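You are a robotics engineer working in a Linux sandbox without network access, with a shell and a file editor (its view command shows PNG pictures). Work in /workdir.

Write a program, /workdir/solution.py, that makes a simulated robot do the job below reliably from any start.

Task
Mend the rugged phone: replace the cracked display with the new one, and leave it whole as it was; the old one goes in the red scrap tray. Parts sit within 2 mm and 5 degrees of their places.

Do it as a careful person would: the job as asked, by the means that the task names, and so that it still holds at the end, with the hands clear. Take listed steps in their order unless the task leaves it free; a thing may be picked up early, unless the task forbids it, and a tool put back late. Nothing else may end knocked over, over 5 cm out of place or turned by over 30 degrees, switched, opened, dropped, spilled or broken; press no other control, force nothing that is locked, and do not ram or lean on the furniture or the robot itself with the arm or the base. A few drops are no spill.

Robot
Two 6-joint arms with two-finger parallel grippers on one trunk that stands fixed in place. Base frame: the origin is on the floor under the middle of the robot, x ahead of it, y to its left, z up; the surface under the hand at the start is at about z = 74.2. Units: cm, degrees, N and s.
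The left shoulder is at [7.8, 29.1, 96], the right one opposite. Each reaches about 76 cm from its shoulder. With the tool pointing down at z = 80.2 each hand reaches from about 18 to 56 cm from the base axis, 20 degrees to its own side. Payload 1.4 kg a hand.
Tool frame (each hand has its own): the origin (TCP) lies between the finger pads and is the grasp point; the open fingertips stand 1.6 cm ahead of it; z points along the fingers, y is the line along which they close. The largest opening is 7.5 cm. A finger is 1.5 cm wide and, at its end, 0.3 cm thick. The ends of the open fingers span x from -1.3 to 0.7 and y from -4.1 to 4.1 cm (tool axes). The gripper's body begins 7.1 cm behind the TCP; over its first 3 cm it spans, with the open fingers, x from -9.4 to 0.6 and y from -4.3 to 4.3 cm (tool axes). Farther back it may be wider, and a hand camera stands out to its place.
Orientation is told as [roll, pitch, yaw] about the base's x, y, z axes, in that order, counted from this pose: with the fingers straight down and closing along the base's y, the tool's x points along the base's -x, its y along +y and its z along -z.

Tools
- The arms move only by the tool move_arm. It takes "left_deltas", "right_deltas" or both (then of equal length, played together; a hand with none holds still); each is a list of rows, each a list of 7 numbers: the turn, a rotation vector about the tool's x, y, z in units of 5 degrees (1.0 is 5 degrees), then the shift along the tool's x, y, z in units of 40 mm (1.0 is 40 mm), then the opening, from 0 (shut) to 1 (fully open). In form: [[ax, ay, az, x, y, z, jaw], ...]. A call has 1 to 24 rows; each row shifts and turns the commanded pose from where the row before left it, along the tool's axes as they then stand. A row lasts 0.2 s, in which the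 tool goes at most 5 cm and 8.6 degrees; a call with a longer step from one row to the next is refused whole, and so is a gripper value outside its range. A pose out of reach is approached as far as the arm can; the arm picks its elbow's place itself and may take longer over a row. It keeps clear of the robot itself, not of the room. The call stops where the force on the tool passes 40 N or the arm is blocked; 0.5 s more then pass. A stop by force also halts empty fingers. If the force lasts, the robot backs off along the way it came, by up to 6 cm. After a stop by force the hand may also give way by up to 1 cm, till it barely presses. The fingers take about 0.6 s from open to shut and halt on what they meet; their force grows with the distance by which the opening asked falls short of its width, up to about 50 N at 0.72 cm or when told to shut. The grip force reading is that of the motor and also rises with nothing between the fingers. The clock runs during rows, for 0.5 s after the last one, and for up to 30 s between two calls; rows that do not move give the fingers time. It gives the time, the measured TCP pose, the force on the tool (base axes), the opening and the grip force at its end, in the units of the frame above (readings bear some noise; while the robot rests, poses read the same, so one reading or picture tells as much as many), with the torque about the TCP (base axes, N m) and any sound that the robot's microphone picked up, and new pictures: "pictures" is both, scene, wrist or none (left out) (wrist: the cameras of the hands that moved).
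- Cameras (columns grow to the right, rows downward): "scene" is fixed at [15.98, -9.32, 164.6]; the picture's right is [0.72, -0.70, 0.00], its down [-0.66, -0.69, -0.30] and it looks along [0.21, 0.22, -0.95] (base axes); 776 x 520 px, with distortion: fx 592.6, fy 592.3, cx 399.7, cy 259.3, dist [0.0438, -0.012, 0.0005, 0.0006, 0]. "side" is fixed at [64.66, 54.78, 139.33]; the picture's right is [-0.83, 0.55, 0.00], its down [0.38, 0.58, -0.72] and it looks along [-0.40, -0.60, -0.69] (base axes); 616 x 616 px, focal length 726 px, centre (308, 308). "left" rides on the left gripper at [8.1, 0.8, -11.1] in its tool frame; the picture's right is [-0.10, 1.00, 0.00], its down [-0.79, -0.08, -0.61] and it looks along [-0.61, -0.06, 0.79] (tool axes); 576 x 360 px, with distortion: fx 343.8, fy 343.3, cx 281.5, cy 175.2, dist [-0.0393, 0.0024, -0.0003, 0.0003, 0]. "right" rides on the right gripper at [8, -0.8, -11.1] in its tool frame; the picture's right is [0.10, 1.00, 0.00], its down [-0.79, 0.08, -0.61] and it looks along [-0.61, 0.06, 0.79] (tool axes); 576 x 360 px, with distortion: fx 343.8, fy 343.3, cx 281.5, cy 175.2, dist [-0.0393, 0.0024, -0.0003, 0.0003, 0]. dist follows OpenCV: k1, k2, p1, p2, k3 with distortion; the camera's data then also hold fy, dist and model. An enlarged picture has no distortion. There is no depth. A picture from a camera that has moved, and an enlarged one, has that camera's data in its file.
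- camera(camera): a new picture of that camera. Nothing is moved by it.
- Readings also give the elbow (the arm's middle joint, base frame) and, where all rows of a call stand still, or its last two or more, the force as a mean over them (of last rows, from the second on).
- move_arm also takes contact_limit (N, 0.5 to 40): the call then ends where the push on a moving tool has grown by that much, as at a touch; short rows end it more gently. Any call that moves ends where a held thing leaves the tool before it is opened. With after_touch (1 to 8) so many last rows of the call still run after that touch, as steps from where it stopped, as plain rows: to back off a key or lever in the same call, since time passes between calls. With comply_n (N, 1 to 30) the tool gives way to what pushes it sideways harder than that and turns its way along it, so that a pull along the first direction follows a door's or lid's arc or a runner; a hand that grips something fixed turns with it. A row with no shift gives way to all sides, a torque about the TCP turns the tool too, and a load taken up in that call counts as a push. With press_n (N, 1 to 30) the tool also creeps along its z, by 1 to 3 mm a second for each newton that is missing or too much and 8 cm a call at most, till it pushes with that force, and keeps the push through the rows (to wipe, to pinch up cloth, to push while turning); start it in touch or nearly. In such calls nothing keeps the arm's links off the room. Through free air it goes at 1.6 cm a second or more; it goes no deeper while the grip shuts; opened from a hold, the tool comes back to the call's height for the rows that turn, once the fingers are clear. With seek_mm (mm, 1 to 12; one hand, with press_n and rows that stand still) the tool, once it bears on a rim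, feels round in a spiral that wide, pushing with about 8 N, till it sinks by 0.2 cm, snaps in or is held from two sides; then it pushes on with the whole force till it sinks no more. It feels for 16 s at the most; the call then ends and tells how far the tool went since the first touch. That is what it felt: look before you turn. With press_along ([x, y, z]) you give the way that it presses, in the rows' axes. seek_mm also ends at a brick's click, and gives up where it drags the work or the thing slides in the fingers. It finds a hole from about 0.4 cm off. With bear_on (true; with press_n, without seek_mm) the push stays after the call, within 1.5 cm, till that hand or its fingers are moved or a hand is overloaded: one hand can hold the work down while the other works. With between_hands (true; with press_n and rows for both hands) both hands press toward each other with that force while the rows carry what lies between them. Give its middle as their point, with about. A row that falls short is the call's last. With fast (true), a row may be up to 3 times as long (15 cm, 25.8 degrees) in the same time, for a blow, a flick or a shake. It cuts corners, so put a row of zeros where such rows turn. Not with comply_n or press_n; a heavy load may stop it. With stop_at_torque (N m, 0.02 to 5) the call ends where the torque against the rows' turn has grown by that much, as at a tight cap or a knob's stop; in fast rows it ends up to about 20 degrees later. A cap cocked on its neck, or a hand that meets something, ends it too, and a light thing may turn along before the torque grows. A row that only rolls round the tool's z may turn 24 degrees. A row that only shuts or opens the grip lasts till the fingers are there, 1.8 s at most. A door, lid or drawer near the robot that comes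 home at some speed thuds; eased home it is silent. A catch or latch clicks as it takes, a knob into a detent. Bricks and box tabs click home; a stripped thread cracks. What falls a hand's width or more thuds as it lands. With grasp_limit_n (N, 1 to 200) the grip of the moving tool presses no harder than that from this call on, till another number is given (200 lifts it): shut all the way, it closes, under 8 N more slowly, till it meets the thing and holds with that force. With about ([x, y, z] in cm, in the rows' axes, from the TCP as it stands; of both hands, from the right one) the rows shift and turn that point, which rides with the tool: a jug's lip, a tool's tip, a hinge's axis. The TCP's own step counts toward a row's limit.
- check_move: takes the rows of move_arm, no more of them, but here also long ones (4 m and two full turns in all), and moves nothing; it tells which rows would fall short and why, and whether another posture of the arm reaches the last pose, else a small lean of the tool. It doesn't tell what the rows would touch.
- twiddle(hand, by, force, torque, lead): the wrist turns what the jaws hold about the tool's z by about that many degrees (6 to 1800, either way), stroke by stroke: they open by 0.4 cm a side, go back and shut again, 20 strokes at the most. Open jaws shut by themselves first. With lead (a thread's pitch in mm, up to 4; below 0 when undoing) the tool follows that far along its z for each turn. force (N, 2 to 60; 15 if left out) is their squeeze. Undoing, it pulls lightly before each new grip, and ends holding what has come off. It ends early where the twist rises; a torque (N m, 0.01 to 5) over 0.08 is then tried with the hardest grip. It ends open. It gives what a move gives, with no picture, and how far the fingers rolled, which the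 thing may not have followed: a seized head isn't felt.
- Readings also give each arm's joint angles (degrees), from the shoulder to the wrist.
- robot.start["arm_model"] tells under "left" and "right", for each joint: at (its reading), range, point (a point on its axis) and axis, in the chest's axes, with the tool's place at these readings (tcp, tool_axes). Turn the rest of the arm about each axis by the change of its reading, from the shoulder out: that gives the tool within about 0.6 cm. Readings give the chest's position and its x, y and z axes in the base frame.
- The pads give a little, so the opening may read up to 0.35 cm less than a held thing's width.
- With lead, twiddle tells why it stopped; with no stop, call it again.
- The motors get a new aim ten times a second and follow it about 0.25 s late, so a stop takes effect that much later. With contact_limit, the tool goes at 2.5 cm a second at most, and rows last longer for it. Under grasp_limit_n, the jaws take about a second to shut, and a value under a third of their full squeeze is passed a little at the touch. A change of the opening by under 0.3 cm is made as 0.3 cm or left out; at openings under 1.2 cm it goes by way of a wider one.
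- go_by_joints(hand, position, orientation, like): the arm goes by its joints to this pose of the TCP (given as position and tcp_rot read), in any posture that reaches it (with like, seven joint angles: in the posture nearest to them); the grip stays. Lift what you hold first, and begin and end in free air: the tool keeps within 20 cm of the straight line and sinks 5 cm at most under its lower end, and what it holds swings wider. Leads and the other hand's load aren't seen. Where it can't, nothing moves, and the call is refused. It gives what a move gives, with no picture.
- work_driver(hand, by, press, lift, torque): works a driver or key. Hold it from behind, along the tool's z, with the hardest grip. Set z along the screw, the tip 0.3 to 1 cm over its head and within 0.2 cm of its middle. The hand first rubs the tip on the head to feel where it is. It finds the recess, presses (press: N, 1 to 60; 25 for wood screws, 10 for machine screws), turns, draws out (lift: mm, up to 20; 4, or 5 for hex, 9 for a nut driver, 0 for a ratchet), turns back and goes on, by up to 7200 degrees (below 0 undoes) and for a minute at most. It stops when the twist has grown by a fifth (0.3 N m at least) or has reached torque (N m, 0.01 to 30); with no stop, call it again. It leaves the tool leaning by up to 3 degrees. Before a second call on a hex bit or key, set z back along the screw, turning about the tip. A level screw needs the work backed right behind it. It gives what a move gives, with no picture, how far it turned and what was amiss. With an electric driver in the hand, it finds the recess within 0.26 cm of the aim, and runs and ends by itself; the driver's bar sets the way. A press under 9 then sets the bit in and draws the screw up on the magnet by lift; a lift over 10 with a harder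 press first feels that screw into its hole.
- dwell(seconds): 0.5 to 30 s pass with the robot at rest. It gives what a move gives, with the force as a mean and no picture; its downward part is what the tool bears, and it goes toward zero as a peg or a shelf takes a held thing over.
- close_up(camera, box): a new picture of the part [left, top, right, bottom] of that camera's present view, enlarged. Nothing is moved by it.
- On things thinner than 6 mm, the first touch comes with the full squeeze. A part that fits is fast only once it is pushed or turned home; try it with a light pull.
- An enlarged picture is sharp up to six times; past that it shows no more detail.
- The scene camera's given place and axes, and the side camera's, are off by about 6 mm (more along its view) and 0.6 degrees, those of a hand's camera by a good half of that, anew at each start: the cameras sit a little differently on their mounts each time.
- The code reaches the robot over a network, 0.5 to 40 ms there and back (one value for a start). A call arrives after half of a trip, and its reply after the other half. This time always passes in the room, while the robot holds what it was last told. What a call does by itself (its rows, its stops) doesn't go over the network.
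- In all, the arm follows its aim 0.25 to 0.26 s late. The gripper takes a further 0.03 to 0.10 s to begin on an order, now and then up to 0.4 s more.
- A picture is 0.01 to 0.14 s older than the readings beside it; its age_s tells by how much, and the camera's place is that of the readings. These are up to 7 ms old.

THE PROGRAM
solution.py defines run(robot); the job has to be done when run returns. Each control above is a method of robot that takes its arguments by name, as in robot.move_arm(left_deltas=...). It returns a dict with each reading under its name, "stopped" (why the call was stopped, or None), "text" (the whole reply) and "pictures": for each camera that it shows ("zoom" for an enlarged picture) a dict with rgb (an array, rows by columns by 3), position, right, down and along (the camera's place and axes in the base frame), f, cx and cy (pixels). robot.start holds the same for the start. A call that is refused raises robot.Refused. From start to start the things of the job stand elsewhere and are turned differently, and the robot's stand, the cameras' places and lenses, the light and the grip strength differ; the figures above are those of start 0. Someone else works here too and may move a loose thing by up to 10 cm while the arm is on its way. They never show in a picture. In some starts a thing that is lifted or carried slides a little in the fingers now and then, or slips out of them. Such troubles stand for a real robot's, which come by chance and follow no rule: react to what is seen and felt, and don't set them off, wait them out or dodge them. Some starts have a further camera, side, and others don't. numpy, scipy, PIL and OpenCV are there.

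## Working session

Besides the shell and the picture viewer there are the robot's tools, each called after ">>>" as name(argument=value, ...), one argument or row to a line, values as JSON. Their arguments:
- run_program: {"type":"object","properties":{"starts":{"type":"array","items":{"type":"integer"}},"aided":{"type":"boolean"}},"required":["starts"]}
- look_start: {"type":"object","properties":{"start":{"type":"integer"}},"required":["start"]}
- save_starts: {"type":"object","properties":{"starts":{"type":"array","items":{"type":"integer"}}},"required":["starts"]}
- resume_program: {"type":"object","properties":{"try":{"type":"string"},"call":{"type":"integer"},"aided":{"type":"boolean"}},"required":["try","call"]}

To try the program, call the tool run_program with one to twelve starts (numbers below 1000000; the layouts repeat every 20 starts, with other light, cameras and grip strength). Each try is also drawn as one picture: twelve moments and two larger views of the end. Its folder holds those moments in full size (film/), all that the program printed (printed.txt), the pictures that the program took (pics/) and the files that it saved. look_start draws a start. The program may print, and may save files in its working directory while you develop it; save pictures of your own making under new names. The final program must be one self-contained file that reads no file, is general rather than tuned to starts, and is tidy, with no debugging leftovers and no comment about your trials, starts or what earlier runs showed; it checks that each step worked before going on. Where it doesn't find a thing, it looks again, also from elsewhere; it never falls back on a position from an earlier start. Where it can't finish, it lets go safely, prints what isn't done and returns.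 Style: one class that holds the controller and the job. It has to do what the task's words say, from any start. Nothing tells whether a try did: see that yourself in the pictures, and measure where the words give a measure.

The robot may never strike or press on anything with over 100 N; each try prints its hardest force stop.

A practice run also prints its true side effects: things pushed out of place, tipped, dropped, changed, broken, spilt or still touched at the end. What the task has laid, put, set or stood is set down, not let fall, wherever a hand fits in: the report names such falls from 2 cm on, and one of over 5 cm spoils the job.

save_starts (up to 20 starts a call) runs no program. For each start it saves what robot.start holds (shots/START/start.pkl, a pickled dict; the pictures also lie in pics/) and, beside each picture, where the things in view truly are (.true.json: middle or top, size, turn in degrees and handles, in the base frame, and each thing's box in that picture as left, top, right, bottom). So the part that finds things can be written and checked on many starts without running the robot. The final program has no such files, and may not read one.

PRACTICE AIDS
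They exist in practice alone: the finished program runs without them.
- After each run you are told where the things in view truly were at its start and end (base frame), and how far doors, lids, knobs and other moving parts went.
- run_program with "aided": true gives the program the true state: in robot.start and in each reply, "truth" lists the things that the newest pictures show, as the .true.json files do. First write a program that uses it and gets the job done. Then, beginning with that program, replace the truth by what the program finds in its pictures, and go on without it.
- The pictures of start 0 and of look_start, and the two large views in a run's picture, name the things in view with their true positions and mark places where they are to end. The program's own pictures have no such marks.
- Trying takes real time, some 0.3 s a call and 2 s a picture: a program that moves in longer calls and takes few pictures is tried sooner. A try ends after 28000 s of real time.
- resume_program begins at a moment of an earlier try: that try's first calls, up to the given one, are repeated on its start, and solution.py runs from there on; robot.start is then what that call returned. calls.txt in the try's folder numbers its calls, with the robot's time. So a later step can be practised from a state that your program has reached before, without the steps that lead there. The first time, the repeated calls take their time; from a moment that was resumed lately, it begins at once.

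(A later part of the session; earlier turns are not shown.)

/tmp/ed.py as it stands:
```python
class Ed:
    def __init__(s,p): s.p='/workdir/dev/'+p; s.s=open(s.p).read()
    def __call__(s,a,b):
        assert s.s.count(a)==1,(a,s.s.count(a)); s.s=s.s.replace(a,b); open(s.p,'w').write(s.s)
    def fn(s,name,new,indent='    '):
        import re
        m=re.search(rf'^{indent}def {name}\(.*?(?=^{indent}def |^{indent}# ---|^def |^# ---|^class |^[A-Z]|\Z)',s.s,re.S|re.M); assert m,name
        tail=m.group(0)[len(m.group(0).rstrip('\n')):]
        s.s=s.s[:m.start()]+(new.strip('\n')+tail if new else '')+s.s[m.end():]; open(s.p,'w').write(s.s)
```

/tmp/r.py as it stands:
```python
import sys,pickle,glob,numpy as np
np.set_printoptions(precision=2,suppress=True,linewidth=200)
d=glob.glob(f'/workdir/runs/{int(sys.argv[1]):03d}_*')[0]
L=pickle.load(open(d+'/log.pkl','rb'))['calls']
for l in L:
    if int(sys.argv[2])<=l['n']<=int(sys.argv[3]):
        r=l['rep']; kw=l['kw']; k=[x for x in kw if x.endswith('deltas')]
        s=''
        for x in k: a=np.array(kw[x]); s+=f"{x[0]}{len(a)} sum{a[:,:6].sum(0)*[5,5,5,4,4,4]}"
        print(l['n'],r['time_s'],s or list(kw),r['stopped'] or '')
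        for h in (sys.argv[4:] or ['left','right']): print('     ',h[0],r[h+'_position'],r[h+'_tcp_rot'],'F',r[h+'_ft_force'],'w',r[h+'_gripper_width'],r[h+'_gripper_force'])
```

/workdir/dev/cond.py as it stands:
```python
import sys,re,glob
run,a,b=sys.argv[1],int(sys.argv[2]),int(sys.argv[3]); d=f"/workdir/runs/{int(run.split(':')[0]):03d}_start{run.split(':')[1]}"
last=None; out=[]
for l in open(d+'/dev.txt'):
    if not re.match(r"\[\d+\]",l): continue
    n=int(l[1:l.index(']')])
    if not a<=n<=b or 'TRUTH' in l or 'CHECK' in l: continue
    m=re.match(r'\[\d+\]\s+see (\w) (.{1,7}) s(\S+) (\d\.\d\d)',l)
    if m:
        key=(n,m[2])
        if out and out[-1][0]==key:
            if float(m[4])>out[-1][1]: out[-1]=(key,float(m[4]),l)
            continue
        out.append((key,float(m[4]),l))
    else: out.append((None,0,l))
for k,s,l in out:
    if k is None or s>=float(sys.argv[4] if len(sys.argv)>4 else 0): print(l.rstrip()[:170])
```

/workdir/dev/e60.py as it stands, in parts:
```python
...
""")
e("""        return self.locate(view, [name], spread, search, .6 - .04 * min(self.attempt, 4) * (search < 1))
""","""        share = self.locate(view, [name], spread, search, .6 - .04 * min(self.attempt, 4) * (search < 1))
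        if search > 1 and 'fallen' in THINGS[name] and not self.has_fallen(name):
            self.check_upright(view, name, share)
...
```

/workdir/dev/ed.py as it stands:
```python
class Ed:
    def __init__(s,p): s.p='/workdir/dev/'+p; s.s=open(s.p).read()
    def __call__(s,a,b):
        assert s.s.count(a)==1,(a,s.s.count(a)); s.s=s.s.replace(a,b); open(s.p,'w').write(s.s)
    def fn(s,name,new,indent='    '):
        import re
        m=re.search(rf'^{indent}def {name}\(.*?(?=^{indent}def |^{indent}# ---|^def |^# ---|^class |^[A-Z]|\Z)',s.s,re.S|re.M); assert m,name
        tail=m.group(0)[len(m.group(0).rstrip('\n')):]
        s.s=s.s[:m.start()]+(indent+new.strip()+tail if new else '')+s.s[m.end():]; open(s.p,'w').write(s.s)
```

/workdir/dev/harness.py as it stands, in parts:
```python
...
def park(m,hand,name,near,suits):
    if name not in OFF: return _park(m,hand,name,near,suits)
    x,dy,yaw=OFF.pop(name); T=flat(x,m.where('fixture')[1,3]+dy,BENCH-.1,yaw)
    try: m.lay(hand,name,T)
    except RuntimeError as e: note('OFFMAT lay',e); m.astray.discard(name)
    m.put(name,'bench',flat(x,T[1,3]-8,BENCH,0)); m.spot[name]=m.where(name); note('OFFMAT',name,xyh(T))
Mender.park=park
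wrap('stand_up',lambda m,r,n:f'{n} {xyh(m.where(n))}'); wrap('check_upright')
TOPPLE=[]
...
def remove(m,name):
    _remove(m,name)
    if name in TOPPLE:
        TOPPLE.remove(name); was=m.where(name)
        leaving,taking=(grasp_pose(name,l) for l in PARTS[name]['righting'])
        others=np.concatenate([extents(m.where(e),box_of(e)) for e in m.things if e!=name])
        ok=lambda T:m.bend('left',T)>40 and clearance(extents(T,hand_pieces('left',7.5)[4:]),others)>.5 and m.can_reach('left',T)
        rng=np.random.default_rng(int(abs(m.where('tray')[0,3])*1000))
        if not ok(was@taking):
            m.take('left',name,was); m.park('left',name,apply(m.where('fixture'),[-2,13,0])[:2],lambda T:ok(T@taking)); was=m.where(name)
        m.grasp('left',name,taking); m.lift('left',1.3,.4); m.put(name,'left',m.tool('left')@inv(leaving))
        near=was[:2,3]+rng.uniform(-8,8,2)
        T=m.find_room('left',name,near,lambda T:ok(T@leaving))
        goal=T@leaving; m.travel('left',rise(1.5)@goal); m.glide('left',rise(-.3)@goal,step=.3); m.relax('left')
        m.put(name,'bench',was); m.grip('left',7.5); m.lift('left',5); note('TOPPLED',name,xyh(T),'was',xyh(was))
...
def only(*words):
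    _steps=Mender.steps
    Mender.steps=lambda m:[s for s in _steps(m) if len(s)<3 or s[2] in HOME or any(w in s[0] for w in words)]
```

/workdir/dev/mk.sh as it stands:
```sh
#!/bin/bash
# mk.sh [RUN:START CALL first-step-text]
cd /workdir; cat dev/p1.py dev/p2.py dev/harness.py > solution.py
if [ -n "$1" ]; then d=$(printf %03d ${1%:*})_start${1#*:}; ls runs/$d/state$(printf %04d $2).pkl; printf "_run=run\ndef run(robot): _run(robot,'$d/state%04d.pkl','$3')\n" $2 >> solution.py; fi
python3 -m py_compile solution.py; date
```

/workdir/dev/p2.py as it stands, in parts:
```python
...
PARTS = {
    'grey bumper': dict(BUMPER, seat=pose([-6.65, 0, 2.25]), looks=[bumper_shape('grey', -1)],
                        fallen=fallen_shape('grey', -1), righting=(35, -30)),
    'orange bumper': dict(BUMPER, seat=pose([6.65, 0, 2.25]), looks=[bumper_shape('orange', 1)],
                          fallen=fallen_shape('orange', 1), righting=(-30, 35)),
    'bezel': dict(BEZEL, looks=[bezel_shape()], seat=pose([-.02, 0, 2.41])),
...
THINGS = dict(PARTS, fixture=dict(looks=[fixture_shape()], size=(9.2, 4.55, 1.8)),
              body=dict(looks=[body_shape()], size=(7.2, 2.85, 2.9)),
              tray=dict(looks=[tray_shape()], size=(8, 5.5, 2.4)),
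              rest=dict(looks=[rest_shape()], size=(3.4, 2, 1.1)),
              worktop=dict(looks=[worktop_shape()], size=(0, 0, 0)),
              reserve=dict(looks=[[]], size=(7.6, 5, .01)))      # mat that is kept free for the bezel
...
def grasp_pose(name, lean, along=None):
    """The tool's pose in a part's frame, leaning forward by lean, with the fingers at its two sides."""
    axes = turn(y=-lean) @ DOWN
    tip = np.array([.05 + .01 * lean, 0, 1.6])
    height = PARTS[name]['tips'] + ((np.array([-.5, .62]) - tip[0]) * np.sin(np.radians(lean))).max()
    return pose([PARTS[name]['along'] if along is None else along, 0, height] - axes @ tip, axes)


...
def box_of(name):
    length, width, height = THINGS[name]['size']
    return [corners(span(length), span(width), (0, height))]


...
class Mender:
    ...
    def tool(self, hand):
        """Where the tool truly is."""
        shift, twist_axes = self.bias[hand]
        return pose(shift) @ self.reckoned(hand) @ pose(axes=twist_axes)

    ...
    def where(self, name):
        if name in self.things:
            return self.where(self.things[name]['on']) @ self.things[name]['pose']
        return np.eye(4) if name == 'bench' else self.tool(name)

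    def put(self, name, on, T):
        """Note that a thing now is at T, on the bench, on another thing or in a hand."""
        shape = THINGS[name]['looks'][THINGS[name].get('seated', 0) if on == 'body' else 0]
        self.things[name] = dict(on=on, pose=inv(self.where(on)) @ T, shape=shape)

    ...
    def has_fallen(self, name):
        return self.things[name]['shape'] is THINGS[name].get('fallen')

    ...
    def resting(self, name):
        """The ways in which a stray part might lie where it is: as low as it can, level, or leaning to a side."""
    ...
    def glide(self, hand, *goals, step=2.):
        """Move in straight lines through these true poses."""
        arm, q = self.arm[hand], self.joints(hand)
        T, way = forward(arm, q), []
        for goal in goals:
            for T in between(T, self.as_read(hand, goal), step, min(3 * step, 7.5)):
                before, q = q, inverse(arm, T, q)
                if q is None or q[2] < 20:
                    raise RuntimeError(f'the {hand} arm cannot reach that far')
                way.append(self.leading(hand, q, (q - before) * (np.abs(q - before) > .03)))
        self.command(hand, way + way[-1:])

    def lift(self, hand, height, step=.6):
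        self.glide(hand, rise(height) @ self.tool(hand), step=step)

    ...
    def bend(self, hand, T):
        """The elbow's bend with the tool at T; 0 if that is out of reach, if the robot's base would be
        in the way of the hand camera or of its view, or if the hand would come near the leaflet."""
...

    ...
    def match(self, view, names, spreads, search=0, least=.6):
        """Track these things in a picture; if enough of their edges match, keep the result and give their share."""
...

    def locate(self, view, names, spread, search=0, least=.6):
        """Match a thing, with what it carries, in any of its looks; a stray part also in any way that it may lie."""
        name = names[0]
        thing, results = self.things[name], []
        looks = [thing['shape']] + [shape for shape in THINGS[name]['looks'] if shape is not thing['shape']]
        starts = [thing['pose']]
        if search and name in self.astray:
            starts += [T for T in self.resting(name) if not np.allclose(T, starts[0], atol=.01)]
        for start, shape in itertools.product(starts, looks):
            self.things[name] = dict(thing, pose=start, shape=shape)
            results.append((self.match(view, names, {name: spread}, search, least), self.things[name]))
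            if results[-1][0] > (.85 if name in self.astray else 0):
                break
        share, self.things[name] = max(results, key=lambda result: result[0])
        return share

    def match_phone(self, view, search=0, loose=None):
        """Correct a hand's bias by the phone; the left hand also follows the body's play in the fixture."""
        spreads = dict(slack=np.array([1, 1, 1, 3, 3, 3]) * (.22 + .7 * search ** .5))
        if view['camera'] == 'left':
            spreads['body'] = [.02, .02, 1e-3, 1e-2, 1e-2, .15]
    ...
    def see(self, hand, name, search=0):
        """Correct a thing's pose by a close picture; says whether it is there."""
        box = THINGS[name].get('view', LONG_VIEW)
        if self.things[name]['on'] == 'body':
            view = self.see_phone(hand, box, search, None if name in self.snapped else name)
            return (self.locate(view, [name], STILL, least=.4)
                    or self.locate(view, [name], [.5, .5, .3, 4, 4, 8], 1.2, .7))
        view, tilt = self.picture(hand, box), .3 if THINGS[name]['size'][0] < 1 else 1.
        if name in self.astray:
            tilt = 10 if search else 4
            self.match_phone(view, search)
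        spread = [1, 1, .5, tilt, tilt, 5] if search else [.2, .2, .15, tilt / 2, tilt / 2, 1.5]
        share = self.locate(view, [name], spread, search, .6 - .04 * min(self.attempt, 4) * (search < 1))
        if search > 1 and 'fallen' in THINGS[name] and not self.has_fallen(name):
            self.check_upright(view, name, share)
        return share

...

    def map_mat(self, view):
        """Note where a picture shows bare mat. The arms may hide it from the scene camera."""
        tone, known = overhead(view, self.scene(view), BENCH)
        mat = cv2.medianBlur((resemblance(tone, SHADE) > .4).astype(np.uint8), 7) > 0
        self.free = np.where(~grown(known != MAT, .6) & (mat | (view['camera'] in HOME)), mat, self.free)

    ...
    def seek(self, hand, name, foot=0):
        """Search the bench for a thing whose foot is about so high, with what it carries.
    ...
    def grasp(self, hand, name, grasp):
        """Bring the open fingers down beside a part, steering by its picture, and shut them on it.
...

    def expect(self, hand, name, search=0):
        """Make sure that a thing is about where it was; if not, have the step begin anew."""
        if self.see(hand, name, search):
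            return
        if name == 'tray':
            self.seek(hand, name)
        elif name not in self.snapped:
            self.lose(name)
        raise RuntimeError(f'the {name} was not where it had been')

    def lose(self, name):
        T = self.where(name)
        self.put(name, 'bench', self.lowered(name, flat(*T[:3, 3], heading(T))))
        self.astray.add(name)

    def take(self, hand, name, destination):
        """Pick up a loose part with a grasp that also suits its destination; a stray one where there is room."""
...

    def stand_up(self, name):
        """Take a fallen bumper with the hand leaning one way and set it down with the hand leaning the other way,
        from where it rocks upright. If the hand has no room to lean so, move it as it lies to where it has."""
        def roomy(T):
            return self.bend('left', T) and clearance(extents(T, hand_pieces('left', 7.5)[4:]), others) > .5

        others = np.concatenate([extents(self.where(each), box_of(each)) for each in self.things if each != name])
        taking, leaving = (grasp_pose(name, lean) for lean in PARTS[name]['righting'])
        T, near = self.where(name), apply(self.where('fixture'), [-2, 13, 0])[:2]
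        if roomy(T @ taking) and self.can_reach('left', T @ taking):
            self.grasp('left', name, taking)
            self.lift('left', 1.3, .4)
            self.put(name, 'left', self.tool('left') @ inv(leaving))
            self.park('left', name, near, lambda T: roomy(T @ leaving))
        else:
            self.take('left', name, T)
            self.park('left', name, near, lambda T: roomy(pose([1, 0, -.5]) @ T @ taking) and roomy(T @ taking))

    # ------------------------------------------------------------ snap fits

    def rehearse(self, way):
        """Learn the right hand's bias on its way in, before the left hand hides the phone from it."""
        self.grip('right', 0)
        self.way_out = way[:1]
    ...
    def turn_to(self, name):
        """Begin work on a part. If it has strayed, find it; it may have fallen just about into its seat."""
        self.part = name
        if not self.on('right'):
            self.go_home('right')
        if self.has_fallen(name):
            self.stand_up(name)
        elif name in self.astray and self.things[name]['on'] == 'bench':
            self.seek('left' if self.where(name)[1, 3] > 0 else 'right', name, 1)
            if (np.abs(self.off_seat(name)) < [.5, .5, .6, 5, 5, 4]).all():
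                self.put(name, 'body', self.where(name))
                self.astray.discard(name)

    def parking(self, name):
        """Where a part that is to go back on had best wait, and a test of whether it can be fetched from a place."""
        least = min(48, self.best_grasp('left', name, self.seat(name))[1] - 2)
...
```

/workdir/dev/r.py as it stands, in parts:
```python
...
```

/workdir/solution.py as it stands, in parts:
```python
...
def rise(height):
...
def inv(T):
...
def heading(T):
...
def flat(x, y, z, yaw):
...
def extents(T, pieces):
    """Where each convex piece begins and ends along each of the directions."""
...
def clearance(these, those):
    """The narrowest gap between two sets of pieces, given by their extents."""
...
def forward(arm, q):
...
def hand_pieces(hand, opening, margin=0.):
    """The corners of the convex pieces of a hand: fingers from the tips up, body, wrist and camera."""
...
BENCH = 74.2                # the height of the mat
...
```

```bash
cd /workdir/dev; cat > e62.py <<'E'
from ed import Ed
e=Ed('p2.py')
e.fn('locate','''
    def locate(self, view, names, spread, search=0, least=.6):
        """Match a thing, with what it carries, in any of its looks; a stray part also in any way that it may lie.
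        A bumper counts as fallen only if it matches far better so."""
        name = names[0]
        thing, results = self.things[name], []
        looks = [thing['shape']] + [shape for shape in THINGS[name]['looks'] if shape is not thing['shape']]
        fallen = search > 1 and thing['on'] == 'bench' and THINGS[name].get('fallen')
        starts = [thing['pose']]
        if search and name in self.astray:
            starts += [T for T in self.resting(name) if not np.allclose(T, starts[0], atol=.01)]
        for start, shape in itertools.product(starts, THINGS[name]['looks'] + [fallen] if fallen else looks):
            self.things[name] = dict(thing, pose=start, shape=shape)
            share = self.match(view, names, {name: spread}, search, .8 if shape is fallen else least)
            results.append((share - .15 * (shape is fallen), self.things[name]))
            if results[-1][0] > (.85 if fallen or name in self.astray else 0):
                break
        share, self.things[name] = max(results, key=lambda result: result[0])
        return share
''')
s=open('p2.py').read()
a=s.index("        share = self.locate(view, [name], spread, search, .6 - .04"); b=s.index("    def map_mat")
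s=s[:a]+"        return self.locate(view, [name], spread, search, .6 - .04 * min(self.attempt, 4) * (search < 1))\n\n"+s[b:]
open('p2.py','w').write(s)
e=Ed('p2.py')
e.fn('expect','''
    def expect(self, hand, name, search=0):
        """Make sure that a thing lies about where and how it did; if not, have the step begin anew."""
        fallen = self.has_fallen(name)
        if self.see(hand, name, search):
            if self.has_fallen(name) == fallen:
                return
            self.astray.add(name)
            raise RuntimeError(f'the {name} does not lie the way up that it should')
        if name == 'tray':
            self.seek(hand, name)
        elif name not in self.snapped:
            self.lose(name)
        raise RuntimeError(f'the {name} was not where it had been')
''')
e.fn('stand_up','''
    def stand_up(self, name):
        """Take a fallen bumper with the hand leaning one way and set it down with the hand leaning the other way,
        from where it rocks upright. If the hand has no room to lean so, move it as it lies to where it has."""
        def roomy(T, lean):
            hand = flat(*T[:2, 3], BENCH, heading(T)) @ grasp_pose(name, lean)
            return (self.bend('left', hand) and self.bend('left', rise(4) @ hand)
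                    and clearance(extents(hand, hand_pieces('left', 7.5)[4:]), others) > .4)

        def move(lean):
            self.park('left', name, (35 + lean / 5, self.where('fixture')[1, 3] + 15), lambda T: roomy(T, lean))

        others = np.concatenate([extents(self.where(each), box_of(each)) for each in self.things if each != name])
        taking, leaving = PARTS[name]['righting']
        if roomy(self.where(name), taking):
            self.grasp('left', name, grasp_pose(name, taking))
            self.lift('left', 3.5, .4)
            self.put(name, 'left', self.tool('left') @ inv(grasp_pose(name, leaving)))
            move(leaving)
        else:
            self.take('left', name, self.where(name))
            move(taking + 4 * np.sign(taking))
''')
e("""        if self.has_fallen(name):
            self.stand_up(name)
        elif name in self.astray and self.things[name]['on'] == 'bench':
""","""        if name in self.astray and self.things[name]['on'] == 'bench' and not self.has_fallen(name):
""")
e("""                self.put(name, 'body', self.where(name))
                self.astray.discard(name)
""","""                self.put(name, 'body', self.where(name))
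                self.astray.discard(name)
        if self.has_fallen(name):
            self.stand_up(name)
""")
e("""        T, way = forward(arm, q), []
""","""        T, way, least_bend = forward(arm, q), [], min(20, q[2] - 3)
""")
e("if q is None or q[2] < 20:","if q is None or q[2] < least_bend:")
E
PYTHONPATH=. python3 e62.py; sed -i "s/; wrap('check_upright')//" harness.py; sed -i "s/TOPPLE.remove(name); was=m.where(name)/TOPPLE.remove(name); was=m.where(name); m.things.pop('reserve',None)/" harness.py; diff p2_078.py p2.py | head -150; cd ..; dev/mk.sh;  cat >> solution.py <<'E'
TOPPLE+=['orange bumper']; only('bumper')
E
python3 -m py_compile solution.py && echo ok
```

```text
54c54
< MOST_GIVE, MOST_PUSH = 7.8, 13.     # how far a pushing arm's aim may lie from its tool; what the glass bears
---
> MOST_GIVE, MOST_PUSH = 7.65, 13.    # how far a pushing arm's aim may lie from its tool; what the glass bears
296c296
<         T, way = forward(arm, q), []
---
>         T, way, least_bend = forward(arm, q), [], min(20, q[2] - 3)
300c300
<                 if q is None or q[2] < 20:
---
>                 if q is None or q[2] < least_bend:
552c552,553
<         """Match a thing, with what it carries, in any of its looks; a stray part also in any way that it may lie."""
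---
>         """Match a thing, with what it carries, in any of its looks; a stray part also in any way that it may lie.
>         A bumper counts as fallen only if it matches far better so."""
555a557
>         fallen = search > 1 and thing['on'] == 'bench' and THINGS[name].get('fallen')
559c561
<         for start, shape in itertools.product(starts, looks):
---
>         for start, shape in itertools.product(starts, THINGS[name]['looks'] + [fallen] if fallen else looks):
561,562c563,565
<             results.append((self.match(view, names, {name: spread}, search, least), self.things[name]))
<             if results[-1][0] > (.85 if name in self.astray else 0):
---
>             share = self.match(view, names, {name: spread}, search, .8 if shape is fallen else least)
>             results.append((share - .15 * (shape is fallen), self.things[name]))
>             if results[-1][0] > (.85 if fallen or name in self.astray else 0):
597,609c600
<         share = self.locate(view, [name], spread, search, .6 - .04 * min(self.attempt, 4) * (search < 1))
<         if search > 1 and 'fallen' in THINGS[name] and not self.has_fallen(name):
<             self.check_upright(view, name, share)
<         return share
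< 
<     def check_upright(self, view, name, share):
<         """Make sure that a bumper, which matches a picture by this share, does not match far better fallen over."""
<         upright = self.things[name]
<         self.things[name] = dict(upright, shape=THINGS[name]['fallen'])
<         if self.match(view, [name], {name: [1, 1, .5, 2, 2, 5]}, 2, max(.8, share + .15)):
<             self.astray.add(name)
<             raise RuntimeError(f'the {name} has fallen over')
<         self.things[name] = upright
---
>         return self.locate(view, [name], spread, search, .6 - .04 * min(self.attempt, 4) * (search < 1))
801c792,793
<         """Make sure that a thing is about where it was; if not, have the step begin anew."""
---
>         """Make sure that a thing lies about where and how it did; if not, have the step begin anew."""
>         fallen = self.has_fallen(name)
803c795,798
<             return
---
>             if self.has_fallen(name) == fallen:
>                 return
>             self.astray.add(name)
>             raise RuntimeError(f'the {name} does not lie the way up that it should')
864,865c859,865
<         def roomy(T):
<             return self.bend('left', T) and clearance(extents(T, hand_pieces('left', 7.5)[4:]), others) > .5
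---
>         def roomy(T, lean):
>             hand = flat(*T[:2, 3], BENCH, heading(T)) @ grasp_pose(name, lean)
>             return (self.bend('left', hand) and self.bend('left', rise(4) @ hand)
>                     and clearance(extents(hand, hand_pieces('left', 7.5)[4:]), others) > .4)
> 
>         def move(lean):
>             self.park('left', name, (35 + lean / 5, self.where('fixture')[1, 3] + 15), lambda T: roomy(T, lean))
868,874c868,873
<         taking, leaving = (grasp_pose(name, lean) for lean in PARTS[name]['righting'])
<         T, near = self.where(name), apply(self.where('fixture'), [-2, 13, 0])[:2]
<         if roomy(T @ taking) and self.can_reach('left', T @ taking):
<             self.grasp('left', name, taking)
<             self.lift('left', 1.3, .4)
<             self.put(name, 'left', self.tool('left') @ inv(leaving))
<             self.park('left', name, near, lambda T: roomy(T @ leaving))
---
>         taking, leaving = PARTS[name]['righting']
>         if roomy(self.where(name), taking):
>             self.grasp('left', name, grasp_pose(name, taking))
>             self.lift('left', 3.5, .4)
>             self.put(name, 'left', self.tool('left') @ inv(grasp_pose(name, leaving)))
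>             move(leaving)
876,877c875,876
<             self.take('left', name, T)
<             self.park('left', name, near, lambda T: roomy(pose([1, 0, -.5]) @ T @ taking) and roomy(T @ taking))
---
>             self.take('left', name, self.where(name))
>             move(taking + 4 * np.sign(taking))
1132,1134c1131
<         if self.has_fallen(name):
<             self.stand_up(name)
<         elif name in self.astray and self.things[name]['on'] == 'bench':
---
>         if name in self.astray and self.things[name]['on'] == 'bench' and not self.has_fallen(name):
1138a1136,1137
>         if self.has_fallen(name):
>             self.stand_up(name)
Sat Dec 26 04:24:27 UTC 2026
ok
```

>>> run_program(
  starts=[7,12,0,10],
  aided=true,
)

```text
start 7: the program ran to its end; ended at 458 s after 373 calls; force stops 0; side effects: none; picture: runs/081_start7/film.png
truly, at the start (base frame, cm): rugged phone body middle [48.0, 4.5, 76.3], turned -90.0 degrees; new display middle [45.5, 20.0, 75.5], turned -59.0 degrees; phone bezel middle [48.0, 4.5, 77.0], turned -90.0 degrees; orange bumper middle [54.6, 4.5, 77.1], turned -90.0 degrees; grey bumper middle [41.4, 4.5, 77.1], turned -90.0 degrees; cracked display middle [48.0, 4.5, 76.8], turned -90.0 degrees; scrap top [48.0, -18.0, 74.6], turned -90.0 degrees; red scrap tray middle [48.0, -18.0, 75.4], turned -90.0 degrees; purple cloth middle [46.8, -43.2, 75.5], its own corners [[50.0, -36.5, 74.2], [43.7, -41.9, 74.1], [41.2, -53.6, 74.1], [57.6, -42.1, 74.1]], 25% lying open; leaflet middle [72.8, 1.8, 87.5], turned -104.0 degrees
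truly, at the end (base frame, cm): rugged phone body middle [48.0, 4.5, 76.3], turned -90.0 degrees; new display middle [45.5, 20.0, 75.5], turned -59.0 degrees; phone bezel middle [48.0, 4.5, 77.0], turned -90.0 degrees; orange bumper middle [54.7, 4.5, 77.2], turned -88.0 degrees; grey bumper middle [41.4, 4.5, 77.1], turned -90.0 degrees; cracked display middle [48.0, 4.5, 76.8], turned -90.0 degrees; scrap top [48.0, -18.0, 74.6], turned -90.0 degrees; purple cloth middle [46.8, -43.2, 75.5], its own corners [[50.0, -36.5, 74.2], [43.7, -41.9, 74.1], [41.2, -53.6, 74.1], [57.6, -42.1, 74.1]], 25% lying open; red scrap tray middle [48.0, -18.0, 75.4], turned -90.0 degrees
0 ok ; 6 ok ; 10 right ok ; 16 left ok ; 23 ok ; 29 grey bumper ok ; 82 orange bumper ok ; Trouble: the orange bumper was not where it had been.
Trouble: the orange bumper does not lie the way up that it should.
170 orange bumper ok 2; 328 grey bumper ok ; 368 ok ; The phone is mended.
calls 373 t 458.1

start 12: the program ran to its end; ended at 481 s after 404 calls; force stops 0; side effects: none; picture: runs/081_start12/film.png
truly, at the start (base frame, cm): rugged phone body middle [48.0, 14.5, 76.3], turned -90.0 degrees; new display middle [35.9, 26.8, 75.5], turned -120.0 degrees; phone bezel middle [48.0, 14.5, 77.0], turned -90.0 degrees; orange bumper middle [54.6, 14.5, 77.1], turned -90.0 degrees; grey bumper middle [41.3, 14.5, 77.1], turned -90.0 degrees; cracked display middle [48.0, 14.5, 76.8], turned -90.0 degrees; scrap top [48.0, -8.0, 74.6], turned -90.0 degrees; screen rest middle [35.9, 26.8, 74.7], turned -123.0 degrees; red scrap tray middle [48.0, -8.0, 75.4], turned -90.0 degrees; purple cloth middle [46.8, -33.2, 75.5], its own corners [[50.0, -26.5, 74.2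], [43.8, -31.9, 74.1], [41.2, -43.6, 74.1], [57.6, -32.1, 74.1]], 25% lying open; leaflet middle [75.4, 14.7, 87.5], turned -109.0 degrees
truly, at the end (base frame, cm): rugged phone body middle [48.0, 14.5, 76.3], turned -90.0 degrees; new display middle [35.9, 26.8, 75.5], turned -120.0 degrees; phone bezel middle [48.0, 14.5, 77.0], turned -90.0 degrees; orange bumper middle [54.7, 14.5, 77.1], turned -90.0 degrees; grey bumper middle [41.4, 14.5, 77.1], turned -90.0 degrees; cracked display middle [48.1, 14.5, 76.8], turned -90.0 degrees; scrap top [48.0, -8.0, 74.6], turned -90.0 degrees; screen rest middle [35.9, 26.8, 74.7], turned -123.0 degrees; purple cloth middle [46.8, -33.2, 75.5], its own corners [[50.0, -26.5, 74.2], [43.8, -31.9, 74.1], [41.2, -43.6, 74.1], [57.6, -32.1, 74.1]], 25% lying open; red scrap tray middle [48.0, -8.0, 75.4], turned -90.0 degrees
0 ok ; 6 ok ; 10 right ok ; 16 left ok ; 23 ok ; 37 grey bumper ok ; 91 orange bumper ok ; Trouble: the orange bumper was not where it had been.
169 orange bumper ok 1; Trouble: the grey bumper was not where it had been.
324 grey bumper ok 1; 399 ok ; The phone is mended.
calls 404 t 481.1

start 0: the program ran to its end; ended at 385 s after 315 calls; force stops 0; side effects: none; picture: runs/081_start0/film.png
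truly, at the start (base frame, cm): rugged phone body middle [38.0, 9.5, 76.3], turned -90.0 degrees; new display middle [38.9, 24.8, 75.5], turned -80.0 degrees; phone bezel middle [38.0, 9.5, 77.0], turned -90.0 degrees; orange bumper middle [44.6, 9.5, 77.1], turned -90.0 degrees; grey bumper middle [31.4, 9.5, 77.1], turned -90.0 degrees; cracked display middle [38.0, 9.5, 76.8], turned -90.0 degrees; scrap top [38.0, -13.0, 74.6], turned -90.0 degrees; red scrap tray middle [38.0, -13.0, 75.4], turned -90.0 degrees; screen rest middle [38.9, 24.8, 74.7], turned -83.0 degrees; purple cloth middle [36.8, -38.2, 75.5], its own corners [[40.0, -31.5, 74.2], [33.7, -36.9, 74.1], [31.2, -48.6, 74.1], [47.6, -37.1, 74.1]], 25% lying open; leaflet middle [64.9, 5.1, 87.5], turned -99.0 degrees
truly, at the end (base frame, cm): rugged phone body middle [38.0, 9.5, 76.3], turned -90.0 degrees; new display middle [38.9, 24.8, 75.5], turned -80.0 degrees; phone bezel middle [38.0, 9.5, 77.0], turned -90.0 degrees; orange bumper middle [44.7, 9.5, 77.1], turned -90.0 degrees; grey bumper middle [31.4, 9.5, 77.1], turned -90.0 degrees; cracked display middle [38.0, 9.5, 76.8], turned -90.0 degrees; scrap top [38.0, -13.0, 74.6], turned -90.0 degrees; purple cloth middle [36.8, -38.2, 75.5], its own corners [[40.0, -31.5, 74.2], [33.7, -36.9, 74.1], [31.2, -48.6, 74.1], [47.6, -37.1, 74.1]], 25% lying open; screen rest middle [38.9, 24.8, 74.7], turned -83.0 degrees; red scrap tray middle [38.0, -13.0, 75.4], turned -90.0 degrees
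0 ok ; 6 ok ; 10 right ok ; 16 left ok ; 23 ok ; 33 grey bumper ok ; Trouble: the orange bumper was not where it had been.
89 orange bumper ok 1; 219 orange bumper ok ; 266 grey bumper ok ; 310 ok ; The phone is mended.
calls 315 t 384.7

start 10: the program ran to its end; ended at 572 s after 515 calls; force stops 0; side effects: none; picture: runs/081_start10/film.png
truly, at the start (base frame, cm): rugged phone body middle [43.0, 4.5, 76.3], turned -90.0 degrees; new display middle [46.6, 19.2, 75.5], turned -111.0 degrees; phone bezel middle [43.0, 4.5, 77.0], turned -90.0 degrees; orange bumper middle [49.6, 4.5, 77.1], turned -90.0 degrees; grey bumper middle [36.3, 4.5, 77.1], turned -90.0 degrees; cracked display middle [43.0, 4.5, 76.8], turned -90.0 degrees; scrap top [43.0, -18.0, 74.6], turned -90.0 degrees; screen rest middle [46.6, 19.2, 74.7], turned -114.0 degrees; red scrap tray middle [43.0, -18.0, 75.4], turned -90.0 degrees
truly, at the end (base frame, cm): rugged phone body middle [43.0, 4.5, 76.3], turned -90.0 degrees; new display middle [46.6, 19.2, 75.5], turned -111.0 degrees; phone bezel middle [43.0, 4.5, 76.9], turned -90.0 degrees; orange bumper middle [49.7, 4.5, 77.1], turned -90.0 degrees; grey bumper middle [36.4, 4.5, 77.1], turned -90.0 degrees; cracked display middle [43.0, 4.6, 76.8], turned -90.0 degrees; scrap top [43.0, -18.0, 74.6], turned -90.0 degrees; purple cloth middle [41.9, -43.2, 75.5], its own corners [[45.0, -36.5, 74.2], [38.8, -41.9, 74.1], [36.2, -53.6, 74.1], [52.6, -42.1, 74.1]], 25% lying open; red scrap tray middle [43.0, -18.0, 75.4], turned -90.0 degrees; screen rest middle [46.6, 19.2, 74.7], turned -114.0 degrees
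0 ok ; 6 ok ; 10 right ok ; 16 left ok ; 23 ok ; 29 grey bumper ok ; 85 orange bumper ok ; Trouble: the orange bumper was not where it had been.
187 orange bumper ok 1; Trouble: the grey bumper does not go into its seat.
314 grey bumper ok 1; 510 ok ; The phone is mended.
calls 515 t 572.3
```

```bash
cd /workdir; python3 dev/cond.py 81:10 314 515 2 | grep -v CHECK | cut -c1-150 | head -60; python3 dev/cond.py 81:0 89 225 2 | grep -v CHECK | cut -c1-150 | head -30
```

```text
[314]   sits orange bumper True [ 0.  0.  0.  0.  0. -0.] [] TRUE [49.7, 4.5, 77.1] [76.4, 77.9] t0
[314] =====  grey bumper t=372
[332]   grasp grey bumper w=6.35 lean -0 held [ 0.02 -0.   -0.02  0.15 -0.34 -0.  ]
[334]   measure_hold grey bumper [ 0.02 -0.    2.07]
[342]   align grey bumper (np.float64(-0.35), 0) -> [-0.33  0.04]
[343]   lower grey bumper [-0.6   0.12  0.23  0.27  0.83  0.03]
[353]   press grey bumper False [-0.35  0.15 -0.    0.48  0.81 -0.28]
[359]   align grey bumper (np.float64(-0.35), 0) -> [-0.35 -0.09]
[360]   lower grey bumper [-0.69  0.13  0.18  0.3   0.95 -0.23]
[370]   press grey bumper False [-0.48  0.18 -0.04  0.51  1.44 -0.22]
[378]   align grey bumper (np.float64(-0.55), 0) -> [-0.51  0.03]
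[379]   lower grey bumper [-0.94  0.19  0.06 -0.01  1.51  0.36]
[388]   press grey bumper False [-0.74  0.14 -0.03  0.71  2.5  -0.58]
[393]   align grey bumper (np.float64(-0.7), 0) -> [-0.66 -0.07]
[394]   lower grey bumper [-0.97  0.12  0.35 -0.03  1.01  0.25]
[404]   press grey bumper False [-1.24  0.2  -0.28  0.38  2.1  -0.14]
[415]   align grey bumper (np.float64(-0.2), 0) -> [-0.16  0.05]
[416]   lower grey bumper [-0.45  0.14  0.31  0.82  0.61  0.22]
[426]   press grey bumper False [-0.28  0.08 -0.07  0.56  2.09 -0.56]
[426] TROUBLE in fit the grey bumper does not go into its seat
[440]   lay grey bumper [35.4  19.6  74.2   0.51] -> [34.79 19.73 74.18  0.07]
[454]   grasp grey bumper w=6.35 lean -0 held [ 0.08  0.    0.05 -0.03 -0.46 -0.  ]
[456]   measure_hold grey bumper [-0.03  0.    2.01]
[467]   align grey bumper (np.float64(-0.35), 0) -> [-0.37 -0.04]
[468]   lower grey bumper [-0.61  0.14  0.3   0.54 -0.11 -0.11]
[478]   press grey bumper False [-0.35  0.13 -0.03  0.48  1.28 -0.22]
[482]   align grey bumper (np.float64(-0.35), 0) -> [-0.32  0.03]
[483]   lower grey bumper [-0.66  0.15  0.11  0.35  0.81 -0.44]
[493]   press grey bumper False [-0.48  0.06 -0.01  0.67  1.5  -0.31]
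[498]   align grey bumper (np.float64(-0.55), 0) -> [-0.55 -0.04]
[499]   lower grey bumper [-0.85  0.13  0.39  0.06  0.88  0.22]
[505] HEARD snap
[506]   press grey bumper True [ 0.1   0.15 -0.11  0.29  1.07 -0.06]
[510]   sits grey bumper True [-0. -0. -0.  0. -0. -0.] [] TRUE [36.4, 4.5, 77.1] [76.4, 77.9] t0
[510] ===== withdraw t=565
[89]   lay grey bumper [45.6  -0.2  74.2  -0.35] -> [45.59 -0.12 74.48 -0.07]
[89] ===== remove orange bumper t=133
[95]   plan_pull orange bumper at 0.0 lean 1 hold 3.4 strength 8.4 q [ 44.  48. 120. -44.  63. -96.] apart 2.3
[113]   grasp orange bumper w=6.55 lean 1 held [ 0.11  0.   -0.01  0.03  0.23 -0.  ]
[120]   hold_down tip [3.5  0.94 2.98] want [3.45 0.32 2.95] F [-0.1, 1.6, 6.0]
[121] HEARD pop
[139]   lay orange bumper [30.6  -0.2  74.2  -0.35] -> [30.48 -0.15 74.17 -0.44]
[152]   grasp orange bumper w=6.33 lean 0 held [-0.13  0.   -0.09  0.2   0.07  0.  ]
[167]   lay orange bumper [34.8  36.4  74.2  -0.35] -> [34.7  36.35 74.08  0.09]
[182]   lose orange bumper [36.11 36.   74.2   0.83]
[182] TROUBLE in expect the orange bumper was not where it had been
[193]   inspect orange bumper 1.00 [34.7  36.28 74.07 -0.62]
[193]   seek orange bumper [34.7  36.28 74.07 -0.62] tilt [-1.23  2.05]
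[207]   grasp orange bumper w=6.33 lean 2 held [ 0.01  0.    0.36  0.16 -0.07  0.  ]
[219]   lay orange bumper [45.   36.4  74.2  -0.35] -> [44.85 36.29 74.09  0.18]
[219] =====  orange bumper t=295
```

```bash
cd /workdir; for c in grey orange; do echo $c; for d in runs/07[568]_* runs/081_*; do n=$(grep -c "  lower $c bumper" $d/dev.txt); echo -n "$n "; done; echo; done; python3 dev/r.py 81:10 341 353 left | cut -c1-130;  python3 dev/r.py 81:10 498 506 left | cut -c1-130
```

```text
grey
1 1 1 1 1 1 1 1 1 1 1 1 1 1 1 1 1 1 1 1 0 1 11 1 1 1 1 1 1 1 1 1 1 1 1 1 1 8 1 1 
orange
1 1 1 1 1 1 1 1 1 1 1 1 1 1 1 1 1 1 1 1 1 1 1 1 1 1 1 1 1 1 1 1 1 1 1 1 1 1 1 1 
341 396.6 ['hand', 'position', 'orientation', 'like'] 
      l [36.02, 4.76, 80.0] [-1.6, 2.2, 0.8] F [0.0, 0.4, 0.7] w 6.54 49.6
343 398.2 l5 sum[-1.36  3.29 -0.2   0.88  0.47  2.17] 
      l [35.67, 4.86, 78.92] [-1.1, 3.5, 0.9] F [-1.2, 0.7, 1.7] w 6.54 50.1
344 399.7 l5 sum[ 0.29 -1.86  0.44 -1.61 -0.04 -0.02] 
      l [35.87, 4.94, 78.65] [-0.7, 4.1, 0.4] F [-6.5, 2.6, 3.3] w 6.54 49.5
345 401.3 l5 sum[ 1.81 -2.51 -1.74 -0.22 -0.37 -1.73] 
      l [35.96, 4.89, 78.79] [-1.0, 3.5, 0.9] F [2.9, -3.4, -0.6] w 6.54 50.6
346 402.2 l2 sum[-2.48  2.71  1.3   1.14  0.61  2.51] 
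      l [35.85, 4.88, 78.66] [-0.8, 3.6, 0.8] F [0.3, 0.0, 5.7] w 6.54 49.1
347 403.1 l2 sum[-0.95 -0.02  0.01  0.03  0.32  0.96] 
      l [35.85, 4.91, 78.61] [-0.8, 3.6, 0.7] F [-0.9, -0.5, 9.0] w 6.54 49.9
348 404.0 l2 sum[-0.95 -0.02  0.02  0.05  0.32  0.95] 
      l [35.85, 4.91, 78.55] [-0.7, 3.6, 0.7] F [0.5, -0.3, 14.9] w 6.54 50.0
349 404.9 l2 sum[-0.95 -0.02  0.02  0.07  0.32  0.95] 
      l [35.86, 4.94, 78.5] [-0.7, 3.6, 0.8] F [1.3, -0.8, 18.1] w 6.54 49.4
350 405.8 l2 sum[-0.94 -0.02  0.03  0.08  0.32  0.95] 
      l [35.8, 4.91, 78.47] [-0.6, 3.5, 0.6] F [-0.1, 0.2, 22.2] w 6.54 49.5
351 406.7 l2 sum[-0.94 -0.02  0.04  0.1   0.32  0.94] 
      l [35.83, 4.97, 78.44] [-0.5, 3.5, 0.7] F [-1.8, 0.5, 25.9] w 6.54 49.8
352 407.6 l2 sum[-0.94 -0.02  0.05  0.12  0.32  0.94] 
      l [35.76, 4.99, 78.31] [-0.4, 3.6, 0.7] F [-1.3, 0.5, 29.2] w 6.54 49.0
353 408.6 l2 sum[ 6.81  0.49  0.12 -0.17 -2.1  -7.07] 
      l [35.8, 4.83, 78.7] [-0.8, 3.6, 0.6] F [-0.4, -0.2, 4.7] w 6.54 49.4
499 553.0 l4 sum[-3.2   4.4  -0.24  1.15  1.09  3.44] 
      l [35.51, 4.85, 79.12] [-1.0, 3.4, 0.9] F [-1.6, 1.1, 2.2] w 6.54 49.4
500 555.3 l9 sum[-0.62 -1.25  0.71 -1.94  0.27 -0.28] 
      l [36.37, 5.01, 78.65] [-0.5, 3.8, 0.5] F [-5.8, 2.0, 0.7] w 6.54 49.0
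501 556.8 l5 sum[ 2.31 -3.35 -0.33 -0.93 -1.16 -0.89] 
      l [36.47, 4.84, 78.68] [-0.7, 3.5, 0.5] F [-4.7, 2.4, -0.5] w 6.54 49.9
502 557.8 l2 sum[-2.51  2.99 -0.02  1.51  1.17  2.11] 
      l [36.34, 4.84, 78.58] [-0.6, 3.6, 0.4] F [-0.2, 0.1, 6.5] w 6.54 49.4
503 558.7 l2 sum[-0.92 -0.    0.01  0.03  0.31  0.98] 
      l [36.34, 4.86, 78.51] [-0.5, 3.6, 0.4] F [-2.5, 1.7, 10.4] w 6.54 49.4
504 559.6 l2 sum[-0.92 -0.    0.01  0.05  0.31  0.97] 
      l [36.38, 4.91, 78.44] [-0.5, 3.6, 0.5] F [-0.6, -0.6, 14.4] w 6.54 49.5
505 560.5 l2 sum[-0.92 -0.    0.02  0.07  0.31  0.97] 
      l [36.37, 4.91, 78.39] [-0.4, 3.6, 0.4] F [-2.3, 0.9, 18.4] w 6.54 49.8
506 561.2 l1 sum[ 4.24  0.21  0.09  0.   -1.23 -4.61] 
      l [36.33, 4.8, 78.63] [-0.7, 3.7, 0.4] F [-0.9, 0.0, 4.9] w 6.54 49.2
```

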